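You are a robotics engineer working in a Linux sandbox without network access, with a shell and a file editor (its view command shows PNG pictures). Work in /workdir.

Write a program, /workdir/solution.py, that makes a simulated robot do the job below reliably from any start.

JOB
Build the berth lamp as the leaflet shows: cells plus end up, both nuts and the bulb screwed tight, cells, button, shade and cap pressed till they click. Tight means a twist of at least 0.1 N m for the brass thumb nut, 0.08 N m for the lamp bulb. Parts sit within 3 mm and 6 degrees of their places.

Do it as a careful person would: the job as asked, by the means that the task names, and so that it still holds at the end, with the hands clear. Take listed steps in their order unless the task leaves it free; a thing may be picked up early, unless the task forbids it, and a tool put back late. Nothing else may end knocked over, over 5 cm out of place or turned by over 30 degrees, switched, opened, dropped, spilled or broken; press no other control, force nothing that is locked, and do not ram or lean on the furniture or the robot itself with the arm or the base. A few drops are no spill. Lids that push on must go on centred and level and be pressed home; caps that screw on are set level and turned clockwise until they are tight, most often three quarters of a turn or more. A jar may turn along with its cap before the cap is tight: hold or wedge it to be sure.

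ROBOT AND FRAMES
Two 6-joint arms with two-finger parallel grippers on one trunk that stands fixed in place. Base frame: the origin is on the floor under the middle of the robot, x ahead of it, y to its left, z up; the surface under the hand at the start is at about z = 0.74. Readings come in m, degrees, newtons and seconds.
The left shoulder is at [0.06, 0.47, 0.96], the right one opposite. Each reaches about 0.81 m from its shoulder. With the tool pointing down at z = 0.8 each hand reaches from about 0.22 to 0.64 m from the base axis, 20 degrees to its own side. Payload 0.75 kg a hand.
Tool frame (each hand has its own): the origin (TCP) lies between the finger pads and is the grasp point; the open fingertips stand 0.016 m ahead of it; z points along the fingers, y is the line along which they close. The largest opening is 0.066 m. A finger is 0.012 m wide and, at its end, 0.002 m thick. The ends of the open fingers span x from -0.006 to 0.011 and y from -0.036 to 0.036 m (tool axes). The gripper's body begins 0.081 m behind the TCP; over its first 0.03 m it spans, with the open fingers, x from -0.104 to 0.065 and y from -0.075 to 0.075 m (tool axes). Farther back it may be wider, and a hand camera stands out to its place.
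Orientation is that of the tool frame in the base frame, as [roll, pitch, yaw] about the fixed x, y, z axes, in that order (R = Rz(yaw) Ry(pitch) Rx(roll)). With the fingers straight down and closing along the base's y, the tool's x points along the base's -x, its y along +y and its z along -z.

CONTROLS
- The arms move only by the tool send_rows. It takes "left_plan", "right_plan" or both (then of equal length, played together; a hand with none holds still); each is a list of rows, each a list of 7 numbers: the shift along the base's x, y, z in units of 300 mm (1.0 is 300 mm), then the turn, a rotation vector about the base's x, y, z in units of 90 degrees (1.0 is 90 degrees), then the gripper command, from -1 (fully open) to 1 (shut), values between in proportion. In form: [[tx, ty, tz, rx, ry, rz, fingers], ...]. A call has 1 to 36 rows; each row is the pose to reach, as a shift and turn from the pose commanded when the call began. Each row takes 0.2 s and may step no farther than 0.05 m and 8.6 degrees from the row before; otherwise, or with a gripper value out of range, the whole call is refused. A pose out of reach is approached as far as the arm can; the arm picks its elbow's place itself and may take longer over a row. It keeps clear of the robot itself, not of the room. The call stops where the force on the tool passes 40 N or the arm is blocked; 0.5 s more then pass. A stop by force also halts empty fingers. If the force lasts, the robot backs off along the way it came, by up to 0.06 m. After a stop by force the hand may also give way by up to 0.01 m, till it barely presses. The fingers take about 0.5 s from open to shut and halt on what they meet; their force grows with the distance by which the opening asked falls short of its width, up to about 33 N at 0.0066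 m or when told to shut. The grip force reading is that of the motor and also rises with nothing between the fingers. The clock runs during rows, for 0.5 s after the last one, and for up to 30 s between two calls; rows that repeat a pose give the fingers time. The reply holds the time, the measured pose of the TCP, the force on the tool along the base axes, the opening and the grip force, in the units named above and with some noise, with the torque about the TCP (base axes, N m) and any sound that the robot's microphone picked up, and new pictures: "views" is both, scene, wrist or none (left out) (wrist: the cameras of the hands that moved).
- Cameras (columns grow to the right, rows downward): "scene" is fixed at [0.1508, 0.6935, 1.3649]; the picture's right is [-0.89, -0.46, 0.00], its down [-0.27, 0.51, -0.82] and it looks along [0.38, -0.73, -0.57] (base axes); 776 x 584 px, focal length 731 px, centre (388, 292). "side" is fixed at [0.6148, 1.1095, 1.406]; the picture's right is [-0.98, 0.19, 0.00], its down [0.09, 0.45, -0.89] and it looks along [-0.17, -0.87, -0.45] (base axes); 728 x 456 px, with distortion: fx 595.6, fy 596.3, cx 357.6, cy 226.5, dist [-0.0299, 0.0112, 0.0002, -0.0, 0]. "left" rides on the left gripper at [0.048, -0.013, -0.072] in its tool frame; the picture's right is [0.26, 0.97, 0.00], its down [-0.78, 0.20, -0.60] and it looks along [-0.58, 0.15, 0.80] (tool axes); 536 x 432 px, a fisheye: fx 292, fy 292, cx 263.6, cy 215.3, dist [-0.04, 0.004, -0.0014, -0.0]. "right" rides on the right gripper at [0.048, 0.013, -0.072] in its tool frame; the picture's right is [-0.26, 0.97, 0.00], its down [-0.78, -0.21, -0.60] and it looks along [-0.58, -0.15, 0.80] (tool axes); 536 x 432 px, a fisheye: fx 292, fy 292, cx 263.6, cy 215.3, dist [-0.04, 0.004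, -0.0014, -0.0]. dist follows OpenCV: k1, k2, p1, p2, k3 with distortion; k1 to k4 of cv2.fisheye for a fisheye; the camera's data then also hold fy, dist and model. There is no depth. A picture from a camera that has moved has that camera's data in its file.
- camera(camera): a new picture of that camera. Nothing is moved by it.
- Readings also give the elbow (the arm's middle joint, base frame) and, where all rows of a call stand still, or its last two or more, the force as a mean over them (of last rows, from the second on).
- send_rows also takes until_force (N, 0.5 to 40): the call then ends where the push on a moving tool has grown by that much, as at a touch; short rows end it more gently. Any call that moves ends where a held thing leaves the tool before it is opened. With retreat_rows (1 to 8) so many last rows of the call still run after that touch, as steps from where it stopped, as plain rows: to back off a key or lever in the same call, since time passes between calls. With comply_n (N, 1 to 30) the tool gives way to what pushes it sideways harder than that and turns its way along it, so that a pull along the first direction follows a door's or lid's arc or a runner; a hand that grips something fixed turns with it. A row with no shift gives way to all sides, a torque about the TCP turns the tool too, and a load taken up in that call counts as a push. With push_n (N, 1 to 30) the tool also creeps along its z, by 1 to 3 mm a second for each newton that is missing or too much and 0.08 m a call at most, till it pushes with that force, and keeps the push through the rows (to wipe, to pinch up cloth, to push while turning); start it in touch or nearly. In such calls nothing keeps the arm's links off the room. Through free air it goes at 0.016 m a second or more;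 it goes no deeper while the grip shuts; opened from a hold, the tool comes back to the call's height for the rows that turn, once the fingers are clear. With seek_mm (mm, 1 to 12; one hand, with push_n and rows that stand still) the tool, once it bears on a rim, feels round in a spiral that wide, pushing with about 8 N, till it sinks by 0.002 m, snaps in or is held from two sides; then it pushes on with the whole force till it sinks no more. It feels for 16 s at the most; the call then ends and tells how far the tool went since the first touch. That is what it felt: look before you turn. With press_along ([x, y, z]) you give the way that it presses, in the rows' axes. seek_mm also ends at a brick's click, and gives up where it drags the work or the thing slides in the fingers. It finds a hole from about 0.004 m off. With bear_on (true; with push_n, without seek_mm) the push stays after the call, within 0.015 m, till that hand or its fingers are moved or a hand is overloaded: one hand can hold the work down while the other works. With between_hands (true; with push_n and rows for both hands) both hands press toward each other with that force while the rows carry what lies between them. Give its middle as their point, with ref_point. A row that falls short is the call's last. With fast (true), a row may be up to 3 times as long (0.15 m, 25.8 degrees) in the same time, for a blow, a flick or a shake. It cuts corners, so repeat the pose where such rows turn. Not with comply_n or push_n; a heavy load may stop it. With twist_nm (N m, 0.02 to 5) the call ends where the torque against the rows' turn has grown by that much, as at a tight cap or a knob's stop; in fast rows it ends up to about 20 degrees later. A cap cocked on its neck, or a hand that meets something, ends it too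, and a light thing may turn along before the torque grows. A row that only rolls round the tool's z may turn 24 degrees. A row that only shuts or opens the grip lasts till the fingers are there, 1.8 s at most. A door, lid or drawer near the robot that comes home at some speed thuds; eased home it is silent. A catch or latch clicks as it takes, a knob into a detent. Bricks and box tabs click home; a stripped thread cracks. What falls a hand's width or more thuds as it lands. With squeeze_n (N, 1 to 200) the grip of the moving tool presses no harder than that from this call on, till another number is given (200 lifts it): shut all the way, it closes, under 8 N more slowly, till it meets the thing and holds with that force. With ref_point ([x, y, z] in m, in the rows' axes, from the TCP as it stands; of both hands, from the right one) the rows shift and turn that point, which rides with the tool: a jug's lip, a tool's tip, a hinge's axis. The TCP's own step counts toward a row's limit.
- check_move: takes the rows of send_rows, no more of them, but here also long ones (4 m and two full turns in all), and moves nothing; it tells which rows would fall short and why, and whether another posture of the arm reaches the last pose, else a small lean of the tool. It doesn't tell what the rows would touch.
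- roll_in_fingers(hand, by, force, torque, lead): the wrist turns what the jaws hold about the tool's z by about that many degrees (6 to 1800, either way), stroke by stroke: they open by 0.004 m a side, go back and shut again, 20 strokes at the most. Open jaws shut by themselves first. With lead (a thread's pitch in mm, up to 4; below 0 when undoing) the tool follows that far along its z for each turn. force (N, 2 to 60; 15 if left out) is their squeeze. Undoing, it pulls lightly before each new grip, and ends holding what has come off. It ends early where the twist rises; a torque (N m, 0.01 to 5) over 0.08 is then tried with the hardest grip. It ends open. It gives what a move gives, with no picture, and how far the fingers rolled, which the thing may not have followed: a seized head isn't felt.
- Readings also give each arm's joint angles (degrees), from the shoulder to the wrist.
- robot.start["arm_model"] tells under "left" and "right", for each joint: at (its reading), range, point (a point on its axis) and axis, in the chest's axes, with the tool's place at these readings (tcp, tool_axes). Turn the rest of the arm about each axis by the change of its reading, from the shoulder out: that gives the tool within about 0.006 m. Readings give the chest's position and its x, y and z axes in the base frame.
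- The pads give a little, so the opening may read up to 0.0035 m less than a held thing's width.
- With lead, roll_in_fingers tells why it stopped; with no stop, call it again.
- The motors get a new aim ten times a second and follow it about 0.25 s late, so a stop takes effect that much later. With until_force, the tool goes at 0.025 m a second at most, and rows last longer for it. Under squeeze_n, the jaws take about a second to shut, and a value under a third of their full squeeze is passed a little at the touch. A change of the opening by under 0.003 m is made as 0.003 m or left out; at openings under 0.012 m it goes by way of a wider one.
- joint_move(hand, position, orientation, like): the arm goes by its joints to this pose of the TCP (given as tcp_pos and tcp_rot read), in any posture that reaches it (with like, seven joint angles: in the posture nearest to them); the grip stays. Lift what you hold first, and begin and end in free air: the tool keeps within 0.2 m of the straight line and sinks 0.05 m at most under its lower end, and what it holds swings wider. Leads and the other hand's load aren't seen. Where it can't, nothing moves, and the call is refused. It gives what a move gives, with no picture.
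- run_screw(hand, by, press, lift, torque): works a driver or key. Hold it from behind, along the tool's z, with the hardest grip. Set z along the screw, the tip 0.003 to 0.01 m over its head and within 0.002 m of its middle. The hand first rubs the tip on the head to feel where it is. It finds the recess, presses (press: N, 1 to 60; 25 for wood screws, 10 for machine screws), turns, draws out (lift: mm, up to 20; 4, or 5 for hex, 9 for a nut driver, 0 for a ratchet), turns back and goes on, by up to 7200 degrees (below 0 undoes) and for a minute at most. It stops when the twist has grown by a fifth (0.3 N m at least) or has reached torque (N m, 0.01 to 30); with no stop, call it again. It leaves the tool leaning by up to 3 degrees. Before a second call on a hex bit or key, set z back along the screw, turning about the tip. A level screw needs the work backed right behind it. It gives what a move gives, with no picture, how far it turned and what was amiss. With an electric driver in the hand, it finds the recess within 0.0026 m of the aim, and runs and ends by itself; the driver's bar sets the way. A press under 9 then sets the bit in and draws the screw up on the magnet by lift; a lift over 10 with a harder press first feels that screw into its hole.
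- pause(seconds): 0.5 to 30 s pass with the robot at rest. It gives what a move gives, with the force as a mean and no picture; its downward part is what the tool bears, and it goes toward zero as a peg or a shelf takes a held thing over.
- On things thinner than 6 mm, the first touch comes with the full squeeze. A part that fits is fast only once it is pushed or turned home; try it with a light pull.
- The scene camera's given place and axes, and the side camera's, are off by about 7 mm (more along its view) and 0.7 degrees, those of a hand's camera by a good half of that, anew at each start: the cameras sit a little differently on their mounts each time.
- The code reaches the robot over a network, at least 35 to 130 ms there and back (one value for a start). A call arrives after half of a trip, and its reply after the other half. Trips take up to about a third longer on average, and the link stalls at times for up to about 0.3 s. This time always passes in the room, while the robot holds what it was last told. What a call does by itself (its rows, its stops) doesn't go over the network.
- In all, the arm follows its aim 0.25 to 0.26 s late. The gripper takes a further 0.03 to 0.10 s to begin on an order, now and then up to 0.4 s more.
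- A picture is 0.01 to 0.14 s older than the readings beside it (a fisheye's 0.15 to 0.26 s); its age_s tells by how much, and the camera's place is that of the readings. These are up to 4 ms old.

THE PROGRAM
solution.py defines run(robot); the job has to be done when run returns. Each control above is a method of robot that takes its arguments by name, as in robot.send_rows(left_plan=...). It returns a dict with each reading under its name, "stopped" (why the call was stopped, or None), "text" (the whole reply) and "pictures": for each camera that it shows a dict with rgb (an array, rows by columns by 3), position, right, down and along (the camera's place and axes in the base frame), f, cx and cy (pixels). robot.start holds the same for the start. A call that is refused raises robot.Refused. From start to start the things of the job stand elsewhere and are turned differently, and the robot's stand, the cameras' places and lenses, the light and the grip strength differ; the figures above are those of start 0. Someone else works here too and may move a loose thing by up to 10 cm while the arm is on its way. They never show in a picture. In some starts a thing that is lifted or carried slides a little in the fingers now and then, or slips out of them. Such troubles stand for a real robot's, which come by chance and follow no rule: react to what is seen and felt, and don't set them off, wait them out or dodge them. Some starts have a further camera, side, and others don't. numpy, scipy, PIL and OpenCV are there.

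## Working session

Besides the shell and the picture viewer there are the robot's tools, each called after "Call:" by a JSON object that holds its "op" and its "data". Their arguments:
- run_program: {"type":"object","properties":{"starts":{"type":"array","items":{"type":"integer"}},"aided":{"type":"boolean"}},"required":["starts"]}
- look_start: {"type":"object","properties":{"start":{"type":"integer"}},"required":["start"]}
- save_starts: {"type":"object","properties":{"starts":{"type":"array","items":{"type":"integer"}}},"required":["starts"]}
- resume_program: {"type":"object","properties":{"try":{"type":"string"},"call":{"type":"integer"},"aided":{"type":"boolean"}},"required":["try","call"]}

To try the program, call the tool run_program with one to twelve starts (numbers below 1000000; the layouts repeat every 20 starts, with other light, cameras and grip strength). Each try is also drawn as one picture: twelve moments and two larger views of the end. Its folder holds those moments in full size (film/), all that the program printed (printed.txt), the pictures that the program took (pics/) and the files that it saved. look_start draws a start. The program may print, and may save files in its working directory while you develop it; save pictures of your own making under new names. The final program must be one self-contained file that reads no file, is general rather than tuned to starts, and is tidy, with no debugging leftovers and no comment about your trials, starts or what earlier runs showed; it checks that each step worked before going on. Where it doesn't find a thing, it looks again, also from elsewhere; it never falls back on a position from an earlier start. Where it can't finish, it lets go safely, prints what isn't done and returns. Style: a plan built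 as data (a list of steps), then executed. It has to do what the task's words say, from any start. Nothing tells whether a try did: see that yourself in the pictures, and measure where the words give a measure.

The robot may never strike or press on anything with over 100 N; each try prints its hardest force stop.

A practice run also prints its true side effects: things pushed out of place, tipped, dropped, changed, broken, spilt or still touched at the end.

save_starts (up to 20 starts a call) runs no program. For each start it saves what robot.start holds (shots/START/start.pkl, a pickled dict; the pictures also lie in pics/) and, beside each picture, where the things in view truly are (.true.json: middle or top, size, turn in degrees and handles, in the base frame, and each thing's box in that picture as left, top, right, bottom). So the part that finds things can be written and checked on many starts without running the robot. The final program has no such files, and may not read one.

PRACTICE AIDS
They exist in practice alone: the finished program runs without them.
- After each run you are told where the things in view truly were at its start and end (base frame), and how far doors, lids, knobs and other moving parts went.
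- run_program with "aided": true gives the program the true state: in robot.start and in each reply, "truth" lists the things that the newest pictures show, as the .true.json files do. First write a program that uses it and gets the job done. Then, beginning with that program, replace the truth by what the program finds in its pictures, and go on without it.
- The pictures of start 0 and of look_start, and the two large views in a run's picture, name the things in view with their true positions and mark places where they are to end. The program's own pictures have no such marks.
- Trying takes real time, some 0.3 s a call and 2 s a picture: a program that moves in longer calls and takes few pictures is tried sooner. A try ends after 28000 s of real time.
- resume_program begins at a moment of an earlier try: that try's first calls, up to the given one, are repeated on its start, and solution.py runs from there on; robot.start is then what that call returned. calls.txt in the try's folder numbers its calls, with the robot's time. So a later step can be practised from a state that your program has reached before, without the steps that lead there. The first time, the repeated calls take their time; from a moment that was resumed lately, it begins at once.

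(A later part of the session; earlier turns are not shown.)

```bash
cd /workdir; cat src/d_arm.py
```

```text
# ---------------------------------------------------------------- arms

class Failed(Exception):
    """A step did not work this time."""


UPPER_ARM, ELBOW_OFFSET = np.hypot(0.05955, 0.3), np.arctan2(0.05955, 0.3)
FOREARM, HAND_LENGTH = 0.3, 0.19974
STIFFNESS = np.array([139, 230, 375, 49, 120, 15])
LIFT = np.eye(6)[1]
FULL_GAP = 0.066
RESOLUTION = np.repeat([0.1 * MM, 0.01 * DEG], 3)
COMB = np.interp(np.arange(20), [0, 3, 10, 19], [0, 1.5, -2, 2.5]) * MM


def stated_pose(position, angles):
    return pose(position, Rotation.from_euler('xyz', angles, degrees=True).as_matrix())


def gravity_load(q):
    """The torque of the arm's weight on each joint."""
    _, lift, elbow, roll, bend, _ = np.moveaxis(q, -1, 0)
    sine, cosine = np.sin(lift + elbow), np.cos(lift + elbow)
    at_elbow = 4.2 * sine + 0.9 * (np.cos(bend) * sine + np.sin(bend) * np.cos(roll) * cosine)
    return np.stack([0 * lift, 6.7 * np.sin(lift + ELBOW_OFFSET) + at_elbow, at_elbow,
                     -0.9 * np.sin(bend) * np.sin(roll) * sine,
                     0.9 * (np.sin(bend) * cosine + np.cos(bend) * np.cos(roll) * sine), 0 * lift], -1)


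class Chain:
    """An arm's geometry as its motors read it."""

    def __init__(self, shoulder):
        self.shoulder = np.asarray(shoulder, float)
        self.signs = np.where([1, 0, 0, 1, 0, 1], -np.sign(shoulder[1]), 1)

    def forward(self, q):
        a = np.moveaxis(q * self.signs, -1, 0)
        base = about(2, a[0])
        upper, fore = base @ about(1, a[1] + ELBOW_OFFSET), base @ about(1, a[1] + a[2])
        hand = fore @ about(2, a[3]) @ about(1, a[4]) @ about(2, a[5])
        return pose(self.shoulder + (UPPER_ARM * upper + FOREARM * fore + HAND_LENGTH * hand)[..., 2], hand)

    def backward(self, T):
        """The posture for a tool pose; out of reach, the arm is stretched."""
        x, y, z = np.moveaxis(T[..., :3, 3] - HAND_LENGTH * T[..., :3, 2] - self.shoulder, -1, 0)
        cosine = (x * x + y * y + z * z - UPPER_ARM ** 2 - FOREARM ** 2) / (2 * UPPER_ARM * FOREARM)
        elbow, swing = np.arccos(np.clip(cosine, -1, 1)), np.arctan2(y, x)
        lift = np.arctan2(np.hypot(x, y), z) - np.arctan2(FOREARM * np.sin(elbow), UPPER_ARM + FOREARM * np.cos(elbow))
        M = np.swapaxes(about(2, swing) @ about(1, lift + elbow), -1, -2) @ T[..., :3, :3]
        return self.signs * np.stack([swing, lift - ELBOW_OFFSET, elbow + ELBOW_OFFSET,
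                                      np.arctan2(M[..., 1, 2], M[..., 0, 2]), np.arccos(np.clip(M[..., 2, 2], -1, 1)),
                                      np.arctan2(M[..., 2, 1], -M[..., 2, 0])], -1)

    def rates(self, q, point=(0, 0, 0)):
        """How a point of the tool shifts, and how the tool turns, as each joint turns."""
        poses = self.forward(q + 1e-6 * np.eye(7, 6, -1)) @ pose(point)
        return np.array([difference(T, poses[0]) for T in poses[1:]]).T / 1e-6


def strain(q):
    """A cost of postures that grows toward the joints' limits and the arm's dead points."""
    low, high = np.array([[-100, -60, 30, -115, 16, -168], [130, 67.5, 150, 115, 120, 168]]) * DEG
    margin = np.minimum(q - low, high - q) / (np.array([20, 12, 25, 70, 30, 60]) * DEG)
    return np.where(margin.min(-1) < 0, np.inf, (np.maximum(1 - margin, 0) ** 2).sum(-1))


class Calibration:
    """A Kalman filter that learns from the hand camera's fitted poses where the tool truly is."""

    OFFSET, SAG, BASE, MOUNT, LOCAL = (slice(6 * k, 6 * k + 6) for k in range(5))
    ROUGHNESS = spread(0.5, 0.12)
    IGNORANCE = block_diag(np.diag((np.array([0.7, 0.7, 0.7, 2.5, 2.5, 2.5]) * DEG) ** 2),
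                           np.diag((np.array([0, 0.06, 0.12, 0.6, 0.6, 0]) * DEG) ** 2),
                           spread([15, 15, 8], [0.3, 0.3, 1.2]), np.zeros((12, 12)))

    def __init__(self, chain, mount, mount_covariance):
        self.chain, self.first_mount = chain, mount
        self.state = np.zeros(30)
        self.covariance = self.IGNORANCE + block_diag(np.zeros((18, 18)), mount_covariance, self.ROUGHNESS)
        self.last = None

    def base(self, state):
        middle = pose([0.45, 0, TABLE_Z])
        return nudged(middle, state[self.BASE]) @ inverse(middle)

    def tool(self, q, state=None):
        state = self.state if state is None else state
        true = q + state[self.OFFSET] + state[self.SAG] * gravity_load(q)
        return nudged(self.base(state) @ self.chain.forward(true), state[self.LOCAL])

    def mount(self, state=None):
        return nudged(self.first_mount, (self.state if state is None else state)[self.MOUNT])

    def posture(self, T):
        true = self.chain.backward(inverse(self.base(self.state)) @ nudged(T, -self.state[self.LOCAL]))
        q = true - self.state[self.OFFSET]
        return q - self.state[self.SAG] * gravity_load(q)

    def forget(self, kept):
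        fade = np.ones(len(self.state))
        fade[self.LOCAL] = kept
        self.state, self.covariance = self.state * fade, self.covariance * np.outer(fade, fade)
        self.covariance[self.LOCAL, self.LOCAL] += (1 - kept ** 2) * self.ROUGHNESS

    def expect(self, q):
        """The camera's pose in this posture."""
        if self.last is not None:
            self.forget(0.97 * np.exp(-norm(q - self.last)))
        poses = [self.tool(q, s) @ self.mount(s) for s in self.state + 1e-6 * np.eye(31, 30, -1)]
        self.last, self.expected = q, poses[0]
        self.rates = np.array([difference(T, poses[0]) for T in poses[1:]]).T / 1e-6
        return poses[0]

    def doubt(self, anew=False):
        """The covariance of the expected pose; if anew, as though little had been learnt."""
        return self.rates @ (self.covariance + 0.5 * anew * self.IGNORANCE) @ self.rates.T

    def learn(self, camera, covariance, anew):
        """Takes the camera's fitted pose and its covariance."""
        prior, self.covariance = self.doubt(anew), self.covariance + 0.5 * anew * self.IGNORANCE
        gain = self.covariance @ self.rates.T @ np.linalg.inv(prior)
        self.state = self.state + gain @ difference(camera, self.expected)
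        self.covariance = self.covariance - gain @ (prior - covariance) @ gain.T


class Friction:
    """The joints sag, and stick till their aim leads them by some angle. This learns by how much."""

    SAG = np.array([0, 0.18, 0.06, 0.1, 0.1, 0]) * DEG
    SCATTER = np.array([0.07, 0.17, 0.2, 0.1, 0.18, 0.12]) * DEG

    def __init__(self):
        self.state = np.array([[0, lead] for lead in (0.16, 1.17, 0.43, 0.16, 0.25, 0.2)]) * DEG
        self.covariance = np.array([np.diag([0.2 * DEG, 0.3 * lead]) ** 2 for lead in self.state[:, 1]])

    def aim(self, q, directions=0):
        bias, lead = self.state.T
        return q - self.SAG * gravity_load(q) + bias + directions * lead

    def learn(self, aim, q, directions):
        """Takes where the joints stopped under this aim, coming from these directions."""
        surprise = aim - self.aim(q, directions)
        for j in np.flatnonzero(directions):
            rate, P = np.array([1, directions[j]]), self.covariance[j]
            variance = rate @ P @ rate + self.SCATTER[j] ** 2
            gain = P @ rate / max(variance, surprise[j] ** 2 / 4)
            self.state[j] += gain * surprise[j]
            self.covariance[j] = P - np.outer(gain, rate @ P) + np.diag([0.3, 0.15]) ** 2 * self.SCATTER[j] ** 2


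class Arm:
    """Moves one arm to true poses."""

    def __init__(self, robot, side):
        self.robot, self.side = robot, side
        self.chain = Chain(np.add(robot.start['arm_model'][side]['point'][1], robot.start['chest position']).round(3))
        self.friction, self.clicked = Friction(), False
        self.read(robot.start)
        mount = inverse(self.chain.forward(self.q)) @ View(robot.start['pictures'][side]).pose
        self.calibration = Calibration(self.chain, mount, spread(3.5, 0.35))
        self.lose_aim()
        self.grip = -1.0
        self.partner = self.held = self.in_hand = self.as_taken = self.grey = None
        self.roll = np.eye(6)[5] * self.chain.signs
        self.outward, self.parked, self.held_gap = np.sign(self.chain.shoulder[1]), False, 0.0

    def read(self, reply):
        self.reply = reply
        reading = lambda name: np.array(reply[f'{self.side}_{name}'], float)
        q = np.delete(reading('joint angles'), 2) * DEG
        T = stated_pose(reading('tcp_pos'), reading('tcp_rot'))
        weights = 1 / np.repeat([0.1 * MM, 0.05 * DEG], 3)
        rows = np.vstack([self.chain.rates(q) * weights[:, None], np.eye(6) / (0.04 * DEG)])
        self.q = q + np.linalg.lstsq(rows, np.r_[weights * difference(T, self.chain.forward(q)), np.zeros(6)], None)[0]
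        self.gap = float(reading('finger_gap'))
        self.clicked |= 'snap' in (reply.get('heard') or '')

    @property
    def tool(self):
        return self.calibration.tool(self.q)

    def posture(self, T):
        return self.calibration.posture(T)

    def call(self, control, **arguments):
        """Works a control. Both arms are read, for an idle one creeps."""
        self.read(getattr(self.robot, control)(**arguments))
        self.partner.read(self.reply)
        if self.held:
            self.held.pose = self.tool @ self.in_hand
            if self.gap < 0.6 * self.held_gap:
                lost, self.held = self.held, None
                lost.fall()
                self.lose_aim()
                raise Failed(f'the {lost.kind.name} slipped out of the fingers')
        return self.reply

    def lose_aim(self):
        """After a call that has moved the aim by itself."""
        self.aim, self.aim_known = self.friction.aim(self.q), False
        self.commanded = self.chain.forward(self.aim)

    def regain_aim(self):
        """Gives the motors a known aim again, where the arm stands."""
        if not self.aim_known:
            self.lose_aim()
            position = self.commanded[:3, 3].round(4)
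            angles = Rotation.from_matrix(self.commanded[:3, :3]).as_euler('xyz', degrees=True).round(1)
            self.call('joint_move', hand=self.side, position=position.tolist(), orientation=angles.tolist(),
                      like=np.insert(self.aim / DEG, 2, 0).tolist())
            self.commanded, self.aim_known = stated_pose(position, angles), True

    def send(self, aims, **options):
        """Plays these joint aims, one a row, with more rows where a step is too long. Tells whether all were played.

        The robot rounds each row, so the commanded pose is kept by the rounded rows lest the two drift apart.
        """
        steps = []
        for before, aim in zip([self.aim, *aims], aims):
            step = difference(self.chain.forward(aim), self.chain.forward(before))
            turning = norm(step[3:]) / 8 if np.any(aim[:5] != before[:5]) else abs(aim[5] - before[5]) / 20
            count = int(max(norm(step[:3]) / 0.046, turning / DEG)) + 1
            steps += [before + (aim - before) * k / count for k in range(1, count + 1)]
        for first in range(0, len(steps), 36):
            batch = np.array(steps[first:first + 36])
            rows = np.rint([difference(T, self.commanded) / RESOLUTION for T in self.chain.forward(batch)]) * RESOLUTION
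            plan = [[*(row / np.repeat([0.3, 90 * DEG], 3)).tolist(), float(self.grip)] for row in rows]
            self.call('send_rows', **{f'{self.side}_plan': plan}, views='none', **options)
            self.aim, self.commanded = batch[-1], nudged(self.commanded, rows[-1])
            if self.reply['stopped'] or 'out of reach' in self.reply['text']:
                self.lose_aim()
                return False
        return True

    def aims(self, postures):
        """The aims that lead each moving joint through these postures, and the joints' last directions."""
        directions, turned, aims = np.zeros(6), self.q, []
        for q in postures:
            moving = np.abs(q - turned) > 0.02 * DEG
            directions, turned = np.where(moving, np.sign(q - turned), directions), np.where(moving, q, turned)
            aims.append(self.friction.aim(q, directions))
        return aims, directions

    def follow(self, postures, free=True):
        """Goes through these postures and lets the joints rest; in free air that teaches their friction."""
        before = self.q
        aims, directions = self.aims(postures)
        if not self.send(aims + aims[-1:] * 2 + [self.friction.aim(postures[-1])]):
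            raise Failed(f'the {self.side} arm was stopped on its way')
        if free and self.aim_known:
            moved = (self.q - before) * directions > 0.05 * DEG
            self.friction.learn(aims[-1], self.q, directions * (moved | (np.abs(postures[-1] - before) > 0.5 * DEG)))

    def line(self, T, pace):
        """The postures along the straight way to T, pace metres apart."""
        start = self.tool
        step = difference(T, start)
        count = int(max(norm(step[:3]) / pace, norm(step[3:]) / (6 * DEG))) + 1
        return list(self.posture(np.array([nudged(start, step * k / count) for k in range(1, count + 1)])))

    def go(self, T, pace=0.015, free=True):
        self.follow(self.line(T, pace), free)

    def exerting(self, force, point):
        """What the aim needs more for a point of the tool to exert this force."""
        return self.chain.rates(self.q, point)[:3].T @ force / STIFFNESS

    def push(self, force, point):
        """Pushes with a point of the tool, gradually and without leaving the place."""
        way = np.linalg.solve(self.chain.rates(self.q, point), np.r_[unit(force), 0, 0, 0])
        aim = self.friction.aim(self.q, np.tanh(2 * way)) + self.exerting(force, point)
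        self.send([self.aim + (aim - self.aim) * min(k / 4, 1) for k in range(1, 7)])

    def bearing(self, push, point):
        """The aim at which the shoulder is about to sink, and a point of the tool bears down with that push."""
        return self.friction.aim(self.q, LIFT) + self.exerting(-push * EZ, point)

    def comb(self, point, middle, reach=1.8 * MM, push=3.0):
        """Bears down, and slides a point of the tool to and fro about a middle, line by line. Yields after each line.

        The wrist alone does that: along the lines by its bend, which is stiff, and across them by its roll.
        """
        wrist = np.eye(6)[3:5]
        start, rates = self.bearing(push, point), self.chain.rates(self.q, point)[:2] @ wrist.T
        turned, rows = np.zeros(2), [start] * 3
        for k, (line, last) in enumerate(zip(COMB, [-1, *COMB])):
            if not self.send(rows):
                raise Failed(f'the {self.side} hand was stopped while feeling for a hole')
            yield
            directions = np.array([np.sign(line - last), (-1) ** k])
            error = np.linalg.solve(rates, (middle - apply(self.tool, point))[:2])
            turned += error + np.array([line, directions[1] * reach]) / np.linalg.norm(rates, axis=0)
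            aim = start + (turned + directions * self.friction.state[3:5, 1]) @ wrist
            rows = [*np.linspace(self.aim, aim, 8)[1:], aim]

    def twist(self, angle, pace, pitch, push):
        """Turns the last joint alone, clockwise and by steps, while the shoulder bears down and follows a thread.

        Yields the torque that the motor reads after each step.
        """
        start, way = self.bearing(push, TIP), self.roll - LIFT * pitch / (2 * np.pi) / self.chain.rates(self.q)[2, 1]
        for turned in np.arange(pace, angle + DEG, pace):
            if not self.send([start + way * turned] * 3):
                raise Failed(f'the {self.side} hand was stopped while screwing')
            yield -self.chain.forward(self.q)[:3, 2] @ self.reply[f'{self.side}_torque']

    def unwind(self, angle):
        """Turns the last joint alone to an angle, counted clockwise."""
        self.send([self.aim + self.roll * (angle - self.aim @ self.roll)] * 3)

    def relax(self):
        self.send([self.friction.aim(self.q)] * 2)

    def lowered(self, point, z):
        """The posture in which the shoulder alone has brought a point of the tool to the height z."""
        q = self.q
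        for _ in range(3):
            q = q + LIFT * (z - apply(self.calibration.tool(q), point)[2]) / self.chain.rates(q, point)[2, 1]
        return q

    def take_aim(self, T, point, slack, tilt, height, tries=12):
        """Hovers so that lowering the shoulder alone would bring a point of the tool to its place at pose T.

        Sticking joints move by jumps, so each try turns only those that are worth the risk.
        Tells whether that came within slack (mm) and tilt (degrees).
        """
        goal, scale = T @ pose(point), np.array([slack, slack, 0.2, tilt, tilt, tilt]) * np.repeat([MM, DEG], 3)
        for attempt in range(tries + 1):
            landing = self.lowered(point, goal[2, 3])
            error = difference(goal, self.calibration.tool(landing) @ pose(point)) / scale
            if max(norm(error[:2]), norm(error[3:5]), abs(error[5])) < 1 or attempt == tries:
                return attempt < tries
            rates = self.chain.rates(landing, point) / scale[:, None]
            rates = rates - np.outer(rates[:, 1], rates[2] / rates[2, 1])
            risks = 0.5 * ((rates * Friction.SCATTER) ** 2).sum(0) + 0.05
            options = []
            for chosen in list(itertools.product((0, 1), (0,), *[(0, 1)] * 4))[1:]:
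                used = rates * chosen
                step = np.linalg.solve(used.T @ used + np.eye(6) / (4 * DEG) ** 2, used.T @ error)
                options.append((norm(error - rates @ step) ** 2 + risks @ chosen, step))
            q = self.q + min(options, key=lambda option: option[0])[1]
            too_high = apply(self.calibration.tool(q), point)[2] - goal[2, 3] - height
            if abs(too_high) > 0.3 * height:
                q = q - LIFT * too_high / self.chain.rates(q, point)[2, 1]
            self.follow([q])

    def land(self, T, point, slack, tilt, height=5 * MM):
        """Comes down from above to a pose, as exactly as slack (mm) at a point of the tool and tilt (degrees) ask."""
        self.go(shifted(T, height * EZ), 0.008)
        self.take_aim(T, point, slack, tilt, height)
        self.follow([self.lowered(point, apply(T, point)[2])], free=False)

    def open(self, gap):
        grip, self.held = 1 - 2 * min(gap, FULL_GAP) / FULL_GAP, None
        if abs(grip - self.grip) > 0.1:
            self.grip = grip
            self.send([self.aim] * 2)

    def release(self, play=10 * MM):
        """Opens the fingers by a little, if they are shut."""
        if self.grip == 1:
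            self.open(self.gap + play)

    def shut_on(self, width, name, squeeze=200):
        self.grip = 1.0
        self.send([self.aim], squeeze_n=squeeze)
        if not -4 * MM < self.gap - width < 2.5 * MM:
            raise Failed(f'the fingers missed the {name}')

    def hold(self, part):
        """The fingers have shut on the part, and so have drawn its middle to theirs."""
        self.held, self.in_hand, self.held_gap = part, inverse(self.tool) @ part.pose, self.gap
        self.in_hand[1, 3] -= apply(self.in_hand, part.kind.middle)[1]
        self.as_taken = self.in_hand
```

```bash
cd /workdir; cat src/e_bench.py
```

```text
# ---------------------------------------------------------------- what is where

LENIENCE = 0.45
SIGHT = 0.43


def sliding(shift, angle):
    """The covariance of a thing that can only slide and turn on a level top."""
    return spread([shift, shift, 0.05], [0.03, 0.03, angle])


class Part(Body):
    def __init__(self, kind, at):
        super().__init__(kind.solids, at)
        self.kind, self.seen_from, self.merit = kind, np.inf, 0.0

    def move_to(self, T):
        """Takes a new pose; of those that look the same, the nearest."""
        spins = 360 if self.kind.is_round else 2 if self.kind is PLATE else 1
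        self.pose = max(T @ pose(rotation=about(2, np.arange(spins) * 2 * np.pi / spins)),
                        key=lambda twin: np.sum(twin[:3, :3] * self.pose[:3, :3]))

    def fall(self):
        """It has left the fingers: unless it has a place on the lamp, it lies somewhere below."""
        if not self.carrier:
            self.pose = shifted(self.pose, (BOARD_Z - apply(self.pose, self.kind.skin)[:, 2].min()) * EZ)
        self.seen_from = np.inf

    @property
    def middle(self):
        return apply(self.pose, self.kind.middle)

    @property
    def heart(self):
        return apply(self.pose, self.kind.heart)

    def reversed(self):
        """A twin that is turned end for end, with its bulk in the same place."""
        twin = Part(self.kind, self.pose @ pose(2 * self.kind.heart, about(0, np.pi)))
        twin.seen_from, twin.merit = self.seen_from, self.merit
        return twin

    @property
    def tilt(self):
        return angle_between(self.pose[:3, 2], EZ)


class Evidence:
    """How much better each pixel of a view suits each material than what the known bodies would show there."""

    PITCH = 4

    def __init__(self, view, bodies):
        self.view, self.bodies = view, bodies
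        columns, rows = -(-view.size // self.PITCH)
        pixels = np.mgrid[:rows, :columns][::-1].reshape(2, -1).T * self.PITCH + (self.PITCH - 1) / 2
        expected = np.where(view.shows(pixels), view.cast(bodies, pixels)[1], ANY)
        self.usual = np.zeros(view.codes.shape, np.float32)
        for colour in np.unique(expected):
            near = cv2.dilate(self.spread_out(expected == colour), np.ones((5, 5)))
            np.maximum(self.usual, near * ODDS[colour][view.codes], out=self.usual)
        self.unknown = self.spread_out(expected == ANY)

    def spread_out(self, flags):
        """A picture of full size from a flag for each sampled pixel."""
        width, height = self.view.size
        flags = np.uint8(flags).reshape(-(-height // self.PITCH), -1)
        return flags.repeat(self.PITCH, 0).repeat(self.PITCH, 1)[:height, :width]

    def weigh(self, pixels, colours):
        x, y = (np.clip(np.rint(pixels[..., k]), 0, self.view.size[k] - 1).astype(int) for k in (0, 1))
        odds = (ODDS[colours, self.view.codes[y, x]] + 0.25) / (self.usual[y, x] + 0.12)
        return np.where(self.unknown[y, x], 0, np.log(odds))

    def blobs(self, kind):
        """The middles of unexplained patches that have the kind's colour and about its size, the likeliest first."""
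        odd = np.uint8(ODDS[kind.colour][self.view.codes] > np.maximum(self.usual + 0.2, 0.4))
        odd = cv2.morphologyEx(cv2.morphologyEx(odd, cv2.MORPH_CLOSE, np.ones((3, 3))), cv2.MORPH_OPEN, np.ones((2, 2)))
        _, _, stats, middles = cv2.connectedComponentsWithStats(odd)
        places = self.view.on_level(middles[1:], TABLE_Z + kind.middle[2] / 2 + 6 * MM)
        radius = self.view.focal[0] * kind.reach / np.linalg.norm(places - self.view.eye, axis=1)
        size = stats[1:, cv2.CC_STAT_AREA] / radius ** 2
        order = np.argsort(np.abs(np.log(size / 1.5)))
        return [middles[1 + k] for k in order if 0.12 < size[k] < 9 and stats[1 + k, cv2.CC_STAT_AREA] > 12]

    def patch(self, part):
        """Evenly spread pixels that the part would cover, its materials there, their pitch and the share in view."""
        radius = 1.2 * self.view.focal[0] * part.kind.reach / norm(part.middle - self.view.eye)
        pixels = self.view.project(part.middle) + np.mgrid[-16:17, -16:17].reshape(2, -1).T * radius / 16
        depth, colours = cast([part], self.view.eye, self.view.rays(pixels))[:2]
        covered = np.isfinite(depth)
        seen = covered & self.view.shows(pixels)
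        seen[seen] = depth[seen] < self.view.cast(self.bodies, pixels[seen])[0] + 2 * MM
        return pixels[seen], colours[seen], radius / 16, seen.sum() / max(covered.sum(), 1)

    def support(self, part):
        """The evidence for the part: its sum, its mean (0 if its own colour is lacking), and the share in view."""
        pixels, colours, pitch, share = self.patch(part)
        total, own = self.weigh(pixels, colours).sum(), pixels[colours == part.kind.colour]
        lacking = self.view.suits(own, part.kind.colour).sum() < 0.3 * len(own)
        return total * pitch ** 2, 0 if lacking else total / max(len(pixels), 1), share

    def slide(self, part):
        """Shifts the part along the table to where the evidence for it is greatest, and gives that evidence."""
        pixels, colours, pitch, _ = self.patch(part)
        shifts = np.mgrid[-7:8, -7:8].reshape(2, -1).T * pitch
        totals = self.weigh(pixels + shifts[:, None], colours).sum(1) - 0.01 * np.linalg.norm(shifts, axis=1)
        place = self.view.on_level(self.view.project(part.middle) + shifts[totals.argmax()], part.middle[2])
        part.pose = shifted(part.pose, place - part.middle)
        return totals.max() * pitch ** 2


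class Bench:
    """The arms, and all that is known of the things on the table."""

    def __init__(self, robot):
        self.robot = robot
        self.arms = left, right = [Arm(robot, side) for side in ('left', 'right')]
        left.partner, right.partner = right, left
        self.table, self.platform = Body(TABLE, pose([0.55, 0, BOARD_Z])), Body(PLATFORM, pose())
        self.board, self.clutter, self.parts, self.foot_doubt = None, [], [], sliding(3, 3)

    def all_of(self, kind):
        return [part for part in self.parts if part.kind is kind]

    @property
    def foot(self):
        return next(iter(self.all_of(FOOT)), None)

    def lamp(self):
        return [part for part in self.parts if part.moves_with(self.foot)]

    def ground(self):
        return [self.table, self.platform] + ([self.board] if self.board else [])

    def hand(self, arm):
        return Body(PALM + fingers(arm.gap), arm.tool)

    def others(self, arm, *apart):
        """What an arm's camera may see, apart from these bodies and what the arm holds."""
        bodies = [*self.ground(), *self.parts, self.hand(arm.partner)]
        return [body for body in bodies if body not in apart and body is not arm.held]

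    def floor(self, points):
        """The height of the table or the board under points."""
        on_board = (np.abs(apply(inverse(self.board.pose), points)[..., :2]) < BOARD_SIZE / 2).all(-1)
        return np.where(on_board, BOARD_Z, TABLE_Z)

    def near_edge(self, part):
        return np.ptp(self.floor(apply(part.pose, part.kind.skin * 1.2))) > 0

    def settled(self, part):
        """The part sunk as low as tipping it a little lets it, as when it leans on the board's edge."""
        angles = np.arange(-24, 25, 3) * DEG
        tips = (about(0, angles)[:, None] @ about(1, angles)).reshape(-1, 3, 3) @ part.pose[:3, :3]
        points = (part.kind.skin - part.kind.middle) @ np.swapaxes(tips, 1, 2)
        heights = (self.floor(part.middle + points) - points[..., 2]).max(1)
        middle = np.r_[part.middle[:2], heights.min()]
        return Part(part.kind, pose(middle, tips[heights.argmin()]) @ pose(-part.kind.middle))

    def picture(self, arm):
        view = View(self.robot.camera(camera=arm.side)['pictures'][arm.side], arm.grey)
        from_camera = inverse(arm.calibration.mount())
        view.pose = arm.calibration.expect(arm.q)
        view.arm, view.riders = arm, [Body(fingers(arm.gap), from_camera)]
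        if arm.held:
            view.riders.append(Body(arm.held.solids, from_camera @ arm.in_hand))
        view.rebalance(self.others(arm))
        arm.grey = view.grey
        return view

    def find_mount(self, arm):
        """Finds where the hand's camera truly sits, by the fingers at two openings in its pictures."""
        mount, covariance = arm.calibration.mount(), spread(4, 0.35)
        for gap in (0.02, FULL_GAP):
            arm.open(gap)
            view = self.picture(arm)
            view.pose, view.riders = mount, []
            fit = Fit([view], [Body(fingers(arm.gap), pose())], {view: covariance}).roughly(2000).finely()
            mount, covariance = view.pose, fit.covariance(view) + spread(0.3, 0.02)
        arm.calibration = Calibration(arm.chain, mount, covariance)

    def fit_scene(self, view, board_doubt, foot_doubt, view_doubt):
        """Fits the board, the lamp and the view, and gives the shares that it shows of their edges and of all."""
        free = {view: view_doubt, self.board: board_doubt, **({self.foot: foot_doubt} if self.foot else {})}
        bodies = [self.board, *self.lamp()]
        fit = Fit([view], bodies, free, self.others(view.arm, *bodies))
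        for shift, draws in ((15 * MM, 3000), (3 * MM, 700)):
            if max(np.trace(doubt[:3, :3]) for doubt in free.values()) > shift ** 2:
                fit.roughly(draws)
        fit.finely(lenience=LENIENCE)
        return fit, [(fit.hits[some].sum() + 10) / (fit.edges[some].sum() + 10) for some in np.s_[:1, 1:, :]]

    def register(self, view):
        """Corrects the view's pose, its arm and the lamp by the picture.

        Where that fits badly, it searches wider: the lamp or the board may be pushed, or the arm wrongly learnt.
        """
        arm, usual = view.arm, view.arm.calibration.doubt()
        doubts = [sliding(0.01, 0.001), self.foot_doubt + sliding(0.2, 0.2), usual]
        fit, shares = self.fit_scene(view, *doubts)
        for k, doubt, enough, gain in ((1, sliding(3, 4), 0.62, 10), (1, sliding(10, 12), 0.45, 10),
                                       (0, sliding(4, 1.5), 0.4, 60), (2, arm.calibration.doubt(True), 0.55, 120)):
            if shares[k] < enough:
                poses, widened = [mover.pose for mover in fit.movers], [*doubts[:k], doubt, *doubts[k + 1:]]
                fit.undo()
                wider, better = self.fit_scene(view, *widened)
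                if better[k] > shares[k] + 0.1 and wider.hits.sum() > fit.hits.sum() + gain:
                    fit, shares, doubts = wider, better, widened
                else:
                    fit.move_to(poses)
        view.shows_lamp = shares[1] > 0.45
        if fit.hits.sum() < 25 or fit.share < 0.2:
            fit.undo()
            return fit
        arm.calibration.learn(view.pose, fit.covariance(view), anew=doubts[2] is not usual)
        if self.foot:
            self.foot_doubt = fit.covariance(self.foot)
        if arm.held:
            arm.held.pose = arm.tool @ arm.in_hand
        return fit

    def touched(self, shift=0.7):
        """The lamp may have slid by about this much (mm)."""
        self.foot_doubt = self.foot_doubt + sliding(shift, shift)

    def look(self, arm):
        view = self.picture(arm)
        self.register(view)
        return view

    def appraise(self, part, evidence, *apart, lenience=0.0):
        """Fits a resting part to a view, and gives how well it explains that: 0 if it is not to be believed.

        A part that leans is less sure of its height and its tilt.
        """
        view, kind = evidence.view, part.kind
        rise, lean = (3, 6) if abs(np.sin(2 * part.tilt)) > 0.07 else (0.05, 0.03) if kind is FOOT else (0.5, 1)
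        shift = max(2, kind.reach / MM / 10)
        fit = Fit([view], [part], {part: spread([shift, shift, rise], [lean, lean, 6])},
                  self.others(view.arm, part, *apart), spacing=3.0)
        edges = (fit.roughly(300) if shift > 4 else fit).finely((5, 3, 2, 2), lenience).share
        total, mean, share = evidence.support(part)
        part.seen_from, part.merit = norm(part.middle - view.eye), mean * edges
        return total * edges * (edges > kind.least_edges and mean > kind.least_colour and share > 0.5)

    def confirm(self, part, view):
        """Fits a resting part anew, if the view shows it about where it was."""
        evidence = Evidence(view, self.others(view.arm, part))
        for lenience in (0, LENIENCE):
            twin = Part(part.kind, part.pose)
            if self.appraise(twin, evidence, part, lenience=lenience):
                part.move_to(twin.pose)
                return True
        return False

    def fit_load(self, view, in_hand, shift, angle):
        """Fits the held part, which may have slid (mm) and swung (degrees) from a pose in the fingers."""
        tool, riders, view.riders = view.arm.tool, view.riders, view.riders[:1]
        part = Part(view.arm.held.kind, tool @ in_hand)
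        doubt = hinged(spread([shift, 0.4, shift], [1, angle, 1], tool[:3, :3]), part.place - apply(tool, TIP))
        fit = Fit([view], [part], {part: doubt}, self.others(view.arm), spacing=3.0)
        (fit.roughly() if shift > 2 else fit).finely((5, 3, 2, 2), LENIENCE)
        view.riders = riders
        return fit, inverse(tool) @ part.pose

    def guesses(self, kind, view, pixel, headings):
        """The ways in which a part of this kind may rest with its bulk behind a pixel."""
        for attitude, floor in itertools.product(kind.attitudes(headings), (TABLE_Z, BOARD_Z)):
            part = Part(kind, kind.resting(attitude, 0, 0, floor))
            part.pose = shifted(part.pose, view.on_level(pixel, part.heart[2]) - part.heart)
            in_rack = (np.abs(apply(inverse(self.board.pose), part.middle)[:2] / MM - RACK_HOLES[1]) < (13, 50)).all()
            if floor in self.floor(part.middle + kind.reach / 3 * np.array([EX, EY, -EX, -EY])) and not in_rack:
                yield part

    def racked(self, view, pixel):
        """The ways in which a cell may stand in the rack behind a pixel."""
        for hole, k in itertools.product(RACK_HOLES, range(9)):
            at = pose(np.array([*hole, 10]) * MM, turn(heading(k * np.pi / 4) * (k > 0) * 14 * DEG))
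            cell = Part(CELL, self.board.pose @ at @ pose(-7 * MM * EZ))
            if norm(view.on_level(pixel, cell.middle[2]) - cell.middle) < 0.025:
                yield cell

    def candidates(self, kind, evidence, pixel):
        """The parts of this kind around a pixel that the colours speak for."""
        view, start = evidence.view, pixel
        for headings in (6, 18):
            parts = sorted(self.guesses(kind, view, start, headings), key=lambda part: -evidence.slide(part))
            start = view.project(parts[0].heart) if parts else start
        parts = [part for rank, part in enumerate(parts) if rank < 6 or kind.tumbles and np.sin(part.tilt) < 0.1]
        for part in [part for part in parts[:3] if self.near_edge(part)]:
            for _ in range(2):
                part = self.settled(part)
                evidence.slide(part)
            parts.append(part)
        racked = self.racked(view, pixel) if kind is CELL else []
        return parts + sorted(racked, key=lambda part: -evidence.support(part)[0])[:3]

    def identify(self, kind, evidence, pixel, *known):
        """The part of this kind that best explains the surroundings of a pixel, if any does."""
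        parts = self.candidates(kind, evidence, pixel) + [Part(kind, part.pose) for part in known]
        scores = {part: self.appraise(part, evidence, *known) for part in parts}
        best = max(scores, key=scores.get, default=None)
        if not best or not scores[best]:
            return None
        if kind is BUTTON:
            return best.reversed() if self.is_reversed(best, evidence.view, *known) else best
        if kind.tumbles and np.sin(best.tilt) > 0.7:
            twin = best.reversed()
            return twin if self.appraise(twin, evidence, *known) > scores[best] else best
        if kind is PLATE and best.pose[0, 0] < 0:
            best.pose = best.pose @ pose(rotation=about(2, np.pi))
        return best

    def is_reversed(self, button, view, known=None):
        """Whether a fitted button points the wrong way, by the dark hole in its underside or else by what was known."""
        facing = unit(view.eye - button.middle) @ button.pose[:3, 2]
        ring = about(2, np.arange(16) * np.pi / 8) @ EX * MM
        points = np.multiply.outer([1, 2, 5, 6.5], ring) + (facing > 0) * BUTTON.height * EZ
        x, y = np.moveaxis(view.project(apply(button.pose, points)).astype(np.float32), -1, 0)
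        middle, around = cv2.remap(view.image, x, y, cv2.INTER_LINEAR).mean(2).reshape(2, -1)
        lightness = middle.mean() / np.percentile(around, 20)
        if known and (abs(facing) < 0.35 or 0.6 < lightness < 0.85):
            return button.pose[:3, 2] @ known.pose[:3, 2] < 0
        return (facing > 0) == (lightness < 0.7)

    def loose(self):
        return [part for part in self.parts if not part.carrier and all(part is not arm.held for arm in self.arms)]

    def missing(self):
        return [kind for k, kind in enumerate(STOCK) if STOCK[:k].count(kind) >= len(self.all_of(kind))]

    def check_known(self, view):
        """Identifies anew the loose parts that a view shows changed, or from nearer by; forgets those that are gone."""
        for part in self.loose():
            distance = norm(part.middle - view.eye)
            if part.kind is FOOT or distance > SIGHT or not view.shows(view.project(part.middle)):
                continue
            evidence = Evidence(view, self.others(view.arm, part))
            _, mean, share = evidence.support(part)
            if share > 0.7 and (mean < part.kind.least_colour + 0.3 or distance < 0.7 * part.seen_from):
                found = self.identify(part.kind, evidence, view.project(part.heart), part)
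                if found:
                    part.move_to(found.pose)
                    part.seen_from = distance
                elif mean < 0.6 * part.kind.least_colour and share > 0.85:
                    self.parts.remove(part)

    def find_missing(self, view):
        evidence = None
        for kind in self.missing():
            evidence = evidence or Evidence(view, self.others(view.arm))
            holes = view.project(apply(self.board.pose, np.c_[RACK_HOLES, [28] * 3] * MM))
            pixels = evidence.blobs(kind)[:5] + list(holes[view.shows(holes) & (kind is CELL)])
            found = [self.identify(kind, evidence, pixel) for pixel in pixels]
            found = [part for part in found if part and part.middle[0] > 0.2 and part.seen_from < SIGHT]
            if found:
                self.parts.append(max(found, key=lambda part: part.merit))
                evidence = None

    def find_board(self, view):
        """Finds the board as the oblong that holds the most grey and has the most of the table's green around it."""
        pitch = 5 * MM
        places = np.moveaxis(np.mgrid[0.2:1:pitch, -0.7:0.7:pitch, BOARD_Z:1], 0, -1)[:, :, 0]
        pixels = view.project(places)
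        view.rebalance([self.table])
        greyness = view.shows(pixels) * (view.suits(pixels, GREY) - view.suits(pixels, MAT))
        inside, around = (cv2.boxFilter(greyness, -1, np.int32(size[::-1] / pitch), normalize=False)
                          for size in (BOARD_SIZE, BOARD_SIZE + 0.04))
        board = Part(BOARD, pose(places.reshape(-1, 3)[(2 * inside - around).argmax()]))
        self.table.pose = board.pose
        view.rebalance([self.table, board])
        fit = Fit([view], [board], {view: spread(7, 0.7), board: sliding(12, 2)}, [self.table]).roughly(2000).finely()
        self.table.pose = board.pose
        if fit.share > 0.2:
            self.board = board
            self.clutter = [Body(CLOTHS, board.pose), *(Body(LEAFLET_STAND, T) for T in self.leaflet_poses(view))]

    def leaflet_poses(self, view):
        """Where the leaflet stands behind the board; if the view does not tell, wherever it may stand."""
        leaflet = Body(LEAFLET, self.board.pose @ pose([0.165, 0, TABLE_Z - BOARD_Z]))
        fit = Fit([view], [leaflet], {leaflet: spread([12, 55, 0.5], [0.1, 0.1, 3])}, self.ground())
        if fit.roughly(2000).roughly().finely().share > 0.25:
            return [leaflet.pose]
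        return [shifted(fit.first[0], y * EY) for y in (-0.1, 0.1)]
```

```bash
cd /workdir; cat src/f_plan.py; cat src/z_dev.py | head -120; cat tools/build.sh
```

```text
# ---------------------------------------------------------------- room to move

FINGER_SKIN = {sign: np.vstack([solids[0].skin(9 * MM), solids[1].skin(30 * MM)]) for sign, solids in FINGERS.items()}
PALM_SKIN = skin(PALM, 24 * MM)
AMPLE = 0.02


def hand_pose(point, yaw=0.0, lean=0.0, toward=0.0):
    """The tool pointing down with its camera at azimuth yaw + 180, then leaning its fingers toward an azimuth."""
    return pose(point, about(2, toward) @ about(1, -lean) @ about(2, yaw - toward) @ about(1, np.pi))


def hand_skin(gap):
    """Points on the hand, and the margin that each should keep: the farther from the fingertips, the more."""
    points = np.vstack([*(FINGER_SKIN[sign] + sign * gap / 2 * EY for sign in FINGER_SKIN), PALM_SKIN])
    return points, 0.05 * (TIP[2] - points[:, 2])


def room(poses, points, margins, obstacles):
    """For each pose, how far these points stay from the obstacles beyond their margins, up to AMPLE.

    The obstacles are bodies, each with the distance that is to be kept from it on top of that.
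    """
    placed = (poses[:, None, :3, :3] @ points[..., None])[..., 0] + poses[:, None, :3, 3]
    least = np.full(placed.shape[:2], AMPLE)
    for body, berth in obstacles:
        distance = body.distance(placed.reshape(-1, 3), AMPLE + berth + margins.max()).reshape(least.shape)
        least = np.minimum(least, distance - margins - berth)
    return least.min(1)


def crowding(clearance):
    """A cost that grows as the room shrinks, and steeply once it is used up."""
    return np.exp(-np.maximum(clearance, 0) / (2 * MM)) + (np.minimum(clearance, 0) / (0.7 * MM)) ** 2


def lean_of(poses):
    return np.arccos(np.clip(-poses[..., 2, 2], -1, 1))


def awkwardness(poses):
    """A cost for leaning, the more where one finger is lower than the other."""
    return lean_of(poses) ** 2 + (poses[..., 2, 1] / 0.25) ** 2


class Choice:
    """Tool poses in an array with a cost each. The room around one is reckoned only when it would be the best."""

    def __init__(self, arm, poses, costs, clearance):
        self.poses, self.clearance = poses, clearance
        self.costs = costs + strain(arm.posture(poses)) + strain(arm.posture(shifted(poses, 0.04 * EZ))) / 2
        self.costs[lean_of(poses) > 62 * DEG] = np.inf
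        self.checked = ~np.isfinite(self.costs)

    def check(self, row):
        """Adds the crowding to the cheapest unchecked poses of a row; False if its best pose was checked already."""
        if self.checked[row, self.costs[row].argmin()]:
            return False
        columns = np.argsort(np.where(self.checked[row], np.inf, self.costs[row]))[:8]
        columns = columns[~self.checked[row, columns]]
        self.costs[row, columns] += crowding(self.clearance(row, self.poses[row, columns]))
        self.checked[row, columns] = True
        return True

    def best(self, row):
        return self.poses[row, self.costs[row].argmin()]


def cheapest(*choices):
    """The row whose best poses cost least together, and that cost."""
    while True:
        totals = sum(choice.costs.min(1) for choice in choices)
        row = totals.argmin()
        if not any(choice.check(row) for choice in choices):
            return row, totals[row]


class Grip:
    """A way to hold a part: the tool's pose in the part's frame."""

    def __init__(self, at, width, cost):
        self.pose, self.width, self.cost = at, width, cost
        self.opening = min(width + 10 * MM, FULL_GAP)


def grips_of(kind, most_slant=175):
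    """Grips across a part, at slants to its axis up to the given one; a small part may also be taken by its ends."""
    grips = []
    for (i, height), (j, depth) in itertools.product(enumerate(kind.heights), enumerate(kind.depths)):
        for slant in np.arange(-most_slant, most_slant + 1, 5) * DEG:
            middle = TIP if slant else TIP - 2 * MM * EX
            at = pose(height * EZ, about(1, np.pi + slant)) @ pose(depth * EZ - middle)
            grips.append(Grip(at, kind.width, 0.3 * i + 0.3 * j))
    if kind in (CELL, NUT, BUTTON) and most_slant >= 90:
        for sign in (1, -1):
            at = pose(kind.middle, about(0, sign * np.pi / 2)) @ pose(3.5 * MM * EZ - TIP)
            grips.append(Grip(at, kind.height, 1.0))
    return grips


def spun(T, count=24):
    """The pose turned about its own z in even steps, beginning with its x as upright as can be."""
    up = T[2, :3] if abs(T[2, 2]) < 0.9 else EX
    return T @ pose(rotation=about(2, azimuth(up) + np.arange(count) * 2 * np.pi / count))


class Mover(Bench):
    """Plans the hands' poses and the ways between them."""

    def __init__(self, robot):
        super().__init__(robot)
        self.busy, self.vain = self.arms[0], []

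    def staleness(self, poses):
        """A cost for poses like those from which looking or taking has failed, so that the next try differs."""
        cost = np.zeros(poses.shape[:-2])
        for T in self.vain:
            cosine = (np.einsum('...ij,ij->...', poses[..., :3, :3], T[:3, :3]) - 1) / 2
            cost += 3 * np.exp((cosine - 1) / 0.2 - np.sum((poses[..., :3, 3] - T[:3, 3]) ** 2, -1) / 0.06 ** 2)
        return cost

    def obstacles(self, arm, *apart):
        berths = {self.table: 0.3 * MM, self.board: 0.3 * MM, self.platform: 0.012}
        berths.update({body: 1.5 * MM for body in self.parts + self.clutter})
        return [(body, berths.get(body, 0.025)) for body in self.others(arm, *apart) + self.clutter]

    def clearance(self, arm, poses, gap, *apart, rise=0.0):
        """The room that the hand has at these poses, and on its way up from them."""
        obstacles = self.obstacles(arm, *apart)
        steps = np.arange(0, rise + 1e-6, 0.015)
        return np.min([room(shifted(poses, step * EZ), *hand_skin(gap), obstacles) for step in steps], 0)

    def park(self, arm):
        if not arm.parked:
            self.move(arm, hand_pose([0.28, 0.42 * arm.outward, 1.0]))
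            arm.parked = True

    def stand_clear(self):
        for arm in (self.busy.partner, self.busy):
            self.park(arm)

    def travel(self, arm, T):
        """Goes to a pose, with the other arm out of the way."""
        self.park(arm.partner)
        self.busy, arm.parked = arm, False
        self.move(arm, T)

    def stand_by(self, arm, point, T):
        """Brings an arm to see a point from its own side, leaving room for the other hand to come down to a pose."""
        aside = lambda poses: (poses[:, 1, 3] - point[1]) * arm.outward > 0.11
        clear = lambda poses: room(poses, *hand_skin(FULL_GAP), [(Body(PALM, T), 0.022)]) > 0
        arm.parked = False
        arm.open(FULL_GAP)
        self.move(arm, self.viewpoint(arm, point, (-0.185, 0, 0.1), allowed=lambda poses: aside(poses) & clear(poses)))

    def move(self, arm, T):
        """Goes straight up till there is room, across by the joints as high as it takes, and down to a pose."""
        points, margins = hand_skin(arm.gap)
        if arm.held:
            points = np.vstack([points, apply(arm.in_hand, arm.held.kind.skin)])
            margins = np.r_[margins, np.zeros(len(arm.held.kind.skin))]
        obstacles = self.obstacles(arm)
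        space = lambda postures: np.minimum(room(arm.calibration.tool(postures), points, margins, obstacles), 0.015)

        def way_up(start):
            postures = arm.posture(shifted(start, np.arange(12)[:, None] * 0.01 * EZ))
            return postures[:1 + np.argmax(space(postures) - np.isinf(strain(postures)))]

        arm.regain_aim()
        up, down, ways = way_up(arm.tool), way_up(T)[::-1], []
        for rise in np.array([0, 4, 8, 14, 22, 32]) * DEG:
            corners, way = [up[-1], up[-1] - rise * LIFT, down[0] - rise * LIFT, down[0]], [up[-1]]
            for a, b in zip(corners, corners[1:]):
                count = int(np.ceil(np.abs((b - a) / [3.5, 3, 4, 7, 7, 7.5]).max() / DEG))
                way += [a + (b - a) * k / count for k in range(1, count + 1)] + [b] * int(rise > 0)
            least = space(np.linspace(way[:-1], way[1:], 4, endpoint=False).reshape(-1, 6)).min() if way[1:] else AMPLE
            ways.append((least, way))
            if least > space(np.array([up[-1], down[0]])).min() - 3 * MM:
                break
        arm.follow([*up[1:], *max(ways, key=lambda way: way[0])[1], *down[:-1], down[-1]])

    def viewpoint(self, arm, point, spot, along=None, allowed=lambda poses: True):
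        """A pose that has a point at a spot of the tool's frame, seen aslant from above and, if given, along a line."""
        angles = np.arange(0, 360, 20) * DEG
        yaw, lean, toward = (a.ravel() for a in np.meshgrid(angles, np.array([0, 15, 30, 42]) * DEG, angles))
        poses = hand_pose(point, yaw, lean, toward) @ pose(-np.asarray(spot, float))
        sight = unit(point - (poses @ arm.calibration.mount())[:, :3, 3])
        costs = (8 * (sight[:, 2] + 0.85)) ** 2 + lean + np.where(allowed(poses), 0, np.inf)
        costs += 0.2 * np.abs(arm.posture(poses) - arm.q).max(1)
        costs -= 0.3 * sight @ unit((self.board.place - point) * [1, 1, 0])
        if along is not None:
            costs += 6 * (sight @ np.cross(EZ, along)) ** 2
        costs += self.staleness(poses)
        choice = Choice(arm, poses[None], costs[None], lambda _, some: self.clearance(arm, some, FULL_GAP) - 0.01)
        if cheapest(choice)[1] > 30:
            raise Failed(f'the {arm.side} hand has no room to look from')
        return choice.best(0)

    def plan_move(self, arm, part, grips, goals, costs):
        """The best grip to take a part to one of these poses: its cost, the grip, and the tool's pose to take it."""
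        holds = np.array([grip.pose for grip in grips])[:, None]
        spins = spun(part.pose, 72 if part.kind.is_round else 24)
        takes = spins @ holds
        clearance = lambda row, poses: self.clearance(arm, poses, grips[row].opening, part, rise=0.03)
        take_costs = np.array([[grip.cost] for grip in grips]) + awkwardness(takes) + self.staleness(takes)
        if part.kind.is_round:
            puts = goals @ holds
        else:
            puts = goals @ (inverse(part.pose) @ takes).reshape(-1, 1, 4, 4)
            takes, take_costs = takes.reshape(-1, 1, 4, 4), take_costs.reshape(-1, 1)
            grips = np.repeat(grips, len(spins))
        take = Choice(arm, takes, take_costs, clearance)
        put = Choice(arm, puts, costs + awkwardness(puts), clearance)
        row, cost = cheapest(take, put)
        return cost, grips[row], take.best(row)

    def plan_put(self, arm, goals, costs=0.0, wound=False):
        """The best of these poses for the part in hand; if wound, one that leaves a long turn to the wrist."""
        puts = (goals @ inverse(arm.in_hand))[None]
        costs = costs + wound * (arm.posture(puts) @ arm.roll + np.pi)
        put = Choice(arm, puts, costs + awkwardness(puts),
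                     lambda _, poses: self.clearance(arm, poses, arm.gap + 10 * MM, rise=0.03))
        if np.isinf(cheapest(put)[1]):
            raise Failed(f'the {arm.held.kind.name} cannot be brought to its place with this grip')
        return put.best(0) @ arm.in_hand


# ---------------------------------------------------------------- dev harness
import pickle, time, os, traceback
np.set_printoptions(precision=2, suppress=True, linewidth=200)
U = np.repeat([MM, DEG], 3)


class Recorder:
    def __init__(s, robot):
        s.robot, s.start, s.Refused, s.n, s.log, s.t = robot, robot.start, robot.Refused, 0, [], robot.start['time_s']
        s.truth = robot.start.get('truth')

    def __getattr__(s, name):
        def call(**a):
            s.n += 1
            r = getattr(s.robot, name)(**a)
            s.t = r.get('time_s', s.t); s.truth = r.get('truth') or s.truth
            s.log.append({**{k: v for k, v in r.items() if k not in ('pictures', 'truth')}, 'call': name, 'args': a, 'n': s.n})
            return r
        return call

    def __reduce__(s):
        return (int, (0,))


DETAIL = open('detail.txt', 'w')
def note(*a):
    print('[%d %.0fs]' % (REC.n, REC.t), *a, file=DETAIL, flush=True)
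def say(*a):
    note(*a); print('[%d %.0fs]' % (REC.n, REC.t), *a)
def extras(r):
    return {k: v for k, v in r.items() if not k.startswith(('left_', 'right_', 'chest', 'left joints', 'right joints', 'truth', 'text', 'pictures', 'time_s', 'arm_model', 'stopped in')) and v is not None}
def show(arm, tag):
    note(tag, arm.side, 'tcp', arm.tool[:3, 3] / MM, 'F', np.array(arm.reply[arm.side + '_contact_force']), 'gap %.1f' % (arm.gap / MM), extras(arm.reply))

FITS = []
_finely = Fit.finely
def finely(s, *a, **k):
    _finely(s, *a, **k)
    v = s.views[-1]
    FITS.append(dict(n=REC.n, pose=v.pose, grey=v.grey, share=s.share, hits=s.hits, edges=s.edges,
                     bodies=[(b.solids, b.pose) for b in s.bodies], others=[(b.solids, b.pose) for b in s.others],
                     riders=[(b.solids, b.pose) for b in v.riders]))
    return s
Fit.finely = finely


def plain(x):
    if isinstance(x, Solid):
        return {'class': type(x).__name__, **{k: plain(v) for k, v in vars(x).items()}}
    if isinstance(x, dict):
        return {k: plain(v) for k, v in x.items()}
    if isinstance(x, (list, tuple)):
        return type(x)(plain(v) for v in x)
    return x


import io
class Saver(pickle.Pickler):
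    def persistent_id(s, o):
        if isinstance(o, Recorder): return 'REC'
        if isinstance(o, type) and globals().get(o.__name__) is o: return o.__name__
        return SHARED.get(id(o))
class Loader(pickle.Unpickler):
    def persistent_load(s, name): return REC if name == 'REC' else globals()[name]
SHARED = {id(v): k for k, v in list(globals().items()) if k.isupper() and (isinstance(v, list) and v and isinstance(v[0], Solid) or type(v).__name__ == 'Kind')}
def dump(o, name):
    with open(name, 'wb') as f: Saver(f).dump(o)
def checkpoint(bench, tag):
    dump(bench, 'state_%d.pkl' % REC.n); note('CHECKPOINT', tag)
def resume(path):
    bench = Loader(open(path, 'rb')).load(); REC.n = int(path.split('_')[-1][:-4])
    if not hasattr(bench, 'placed'):
        bench.placed = {s.name: p for s, p in zip(PLAN, [p for p in bench.parts if p.carrier])}; bench.upset = False
        bench.busy = next((a for a in bench.arms if not a.parked), bench.arms[0])
        for a in bench.arms: a.clicked = False
    bench.arms[0].partner, bench.arms[1].partner = bench.arms[::-1]
    for a in bench.arms: a.read(REC.start)
    bench.__dict__.setdefault('vain', []); bench.__dict__.setdefault('clutter', [Body(CLOTHS, bench.board.pose)])
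    for a in bench.arms:
        if not hasattr(a, 'commanded'): a.lose_aim(); a.friction = Friction(); a.regain_aim()
    return bench
def true_things():
    T = {}
    for t in REC.truth or []: T[t['name'], tuple(t.get('centre', ()))] = t
    return [t for t in T.values() if 'yaw' in t]

MOVES = []
_learn = Friction.learn
def learn(s, aim, q, directions):
    MOVES.append((REC.n, id(s), aim, q, directions, s.state.copy(), aim - s.aim(q, directions))); _learn(s, aim, q, directions)
Friction.learn = learn

LOOKS = {}
_picture = Bench.picture
def picture(s, arm):
    f = io.BytesIO(); Saver(f).dump(s); LOOKS[REC.n + 1] = (f.getvalue(), arm.side, true_things())
    v = _picture(s, arm); v.n = REC.n; return v
Bench.picture = picture

_register = Bench.register
def register(s, view, *a):
    before = view.arm.tool; f = _register(s, view, *a)
    note('   look', view.arm.side, 'share %.2f' % f.share, 'board %d/%d lamp %d/%d' % (f.hits[0], f.edges[0], f.hits[1:].sum(), f.edges[1:].sum()), 'corr', difference(view.arm.tool, before) / U, *(['foot', s.foot.place / MM, '%.1f' % (azimuth(s.foot.pose[:3, 0]) / DEG)] if s.foot else []))
    return f
Bench.register = register


_confirm = Bench.confirm
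def confirm(s, part, view):
    before = part.pose; ok = _confirm(s, part, view); note('   confirm', ok, difference(part.pose, before) / U); return ok
Bench.confirm = confirm
_take_aim = Arm.take_aim
def take_aim(s, T, point, *a, **k):
    n = REC.n; ok = _take_aim(s, T, point, *a, **k)
    note('   aim', ok, 'tries', REC.n - n, difference(s.calibration.tool(s.lowered(point, apply(T, point)[2])) @ pose(point), T @ pose(point)) / U); return ok
Arm.take_aim = take_aim


#!/bin/bash
# build.sh            -> final program ; build.sh dev [exp.py] -> with the dev harness
cd /workdir
F="src/a_geom.py src/b_models.py src/palette.py src/c_view.py src/d_arm.py src/e_bench.py $(ls src/[f-y]_*.py 2>/dev/null)"
if [ "$1" = dev ]; then cat $F src/z_dev.py $2 > solution.py; else cat $F > solution.py; fi
python -c "import ast;ast.parse(open('solution.py').read())"
```

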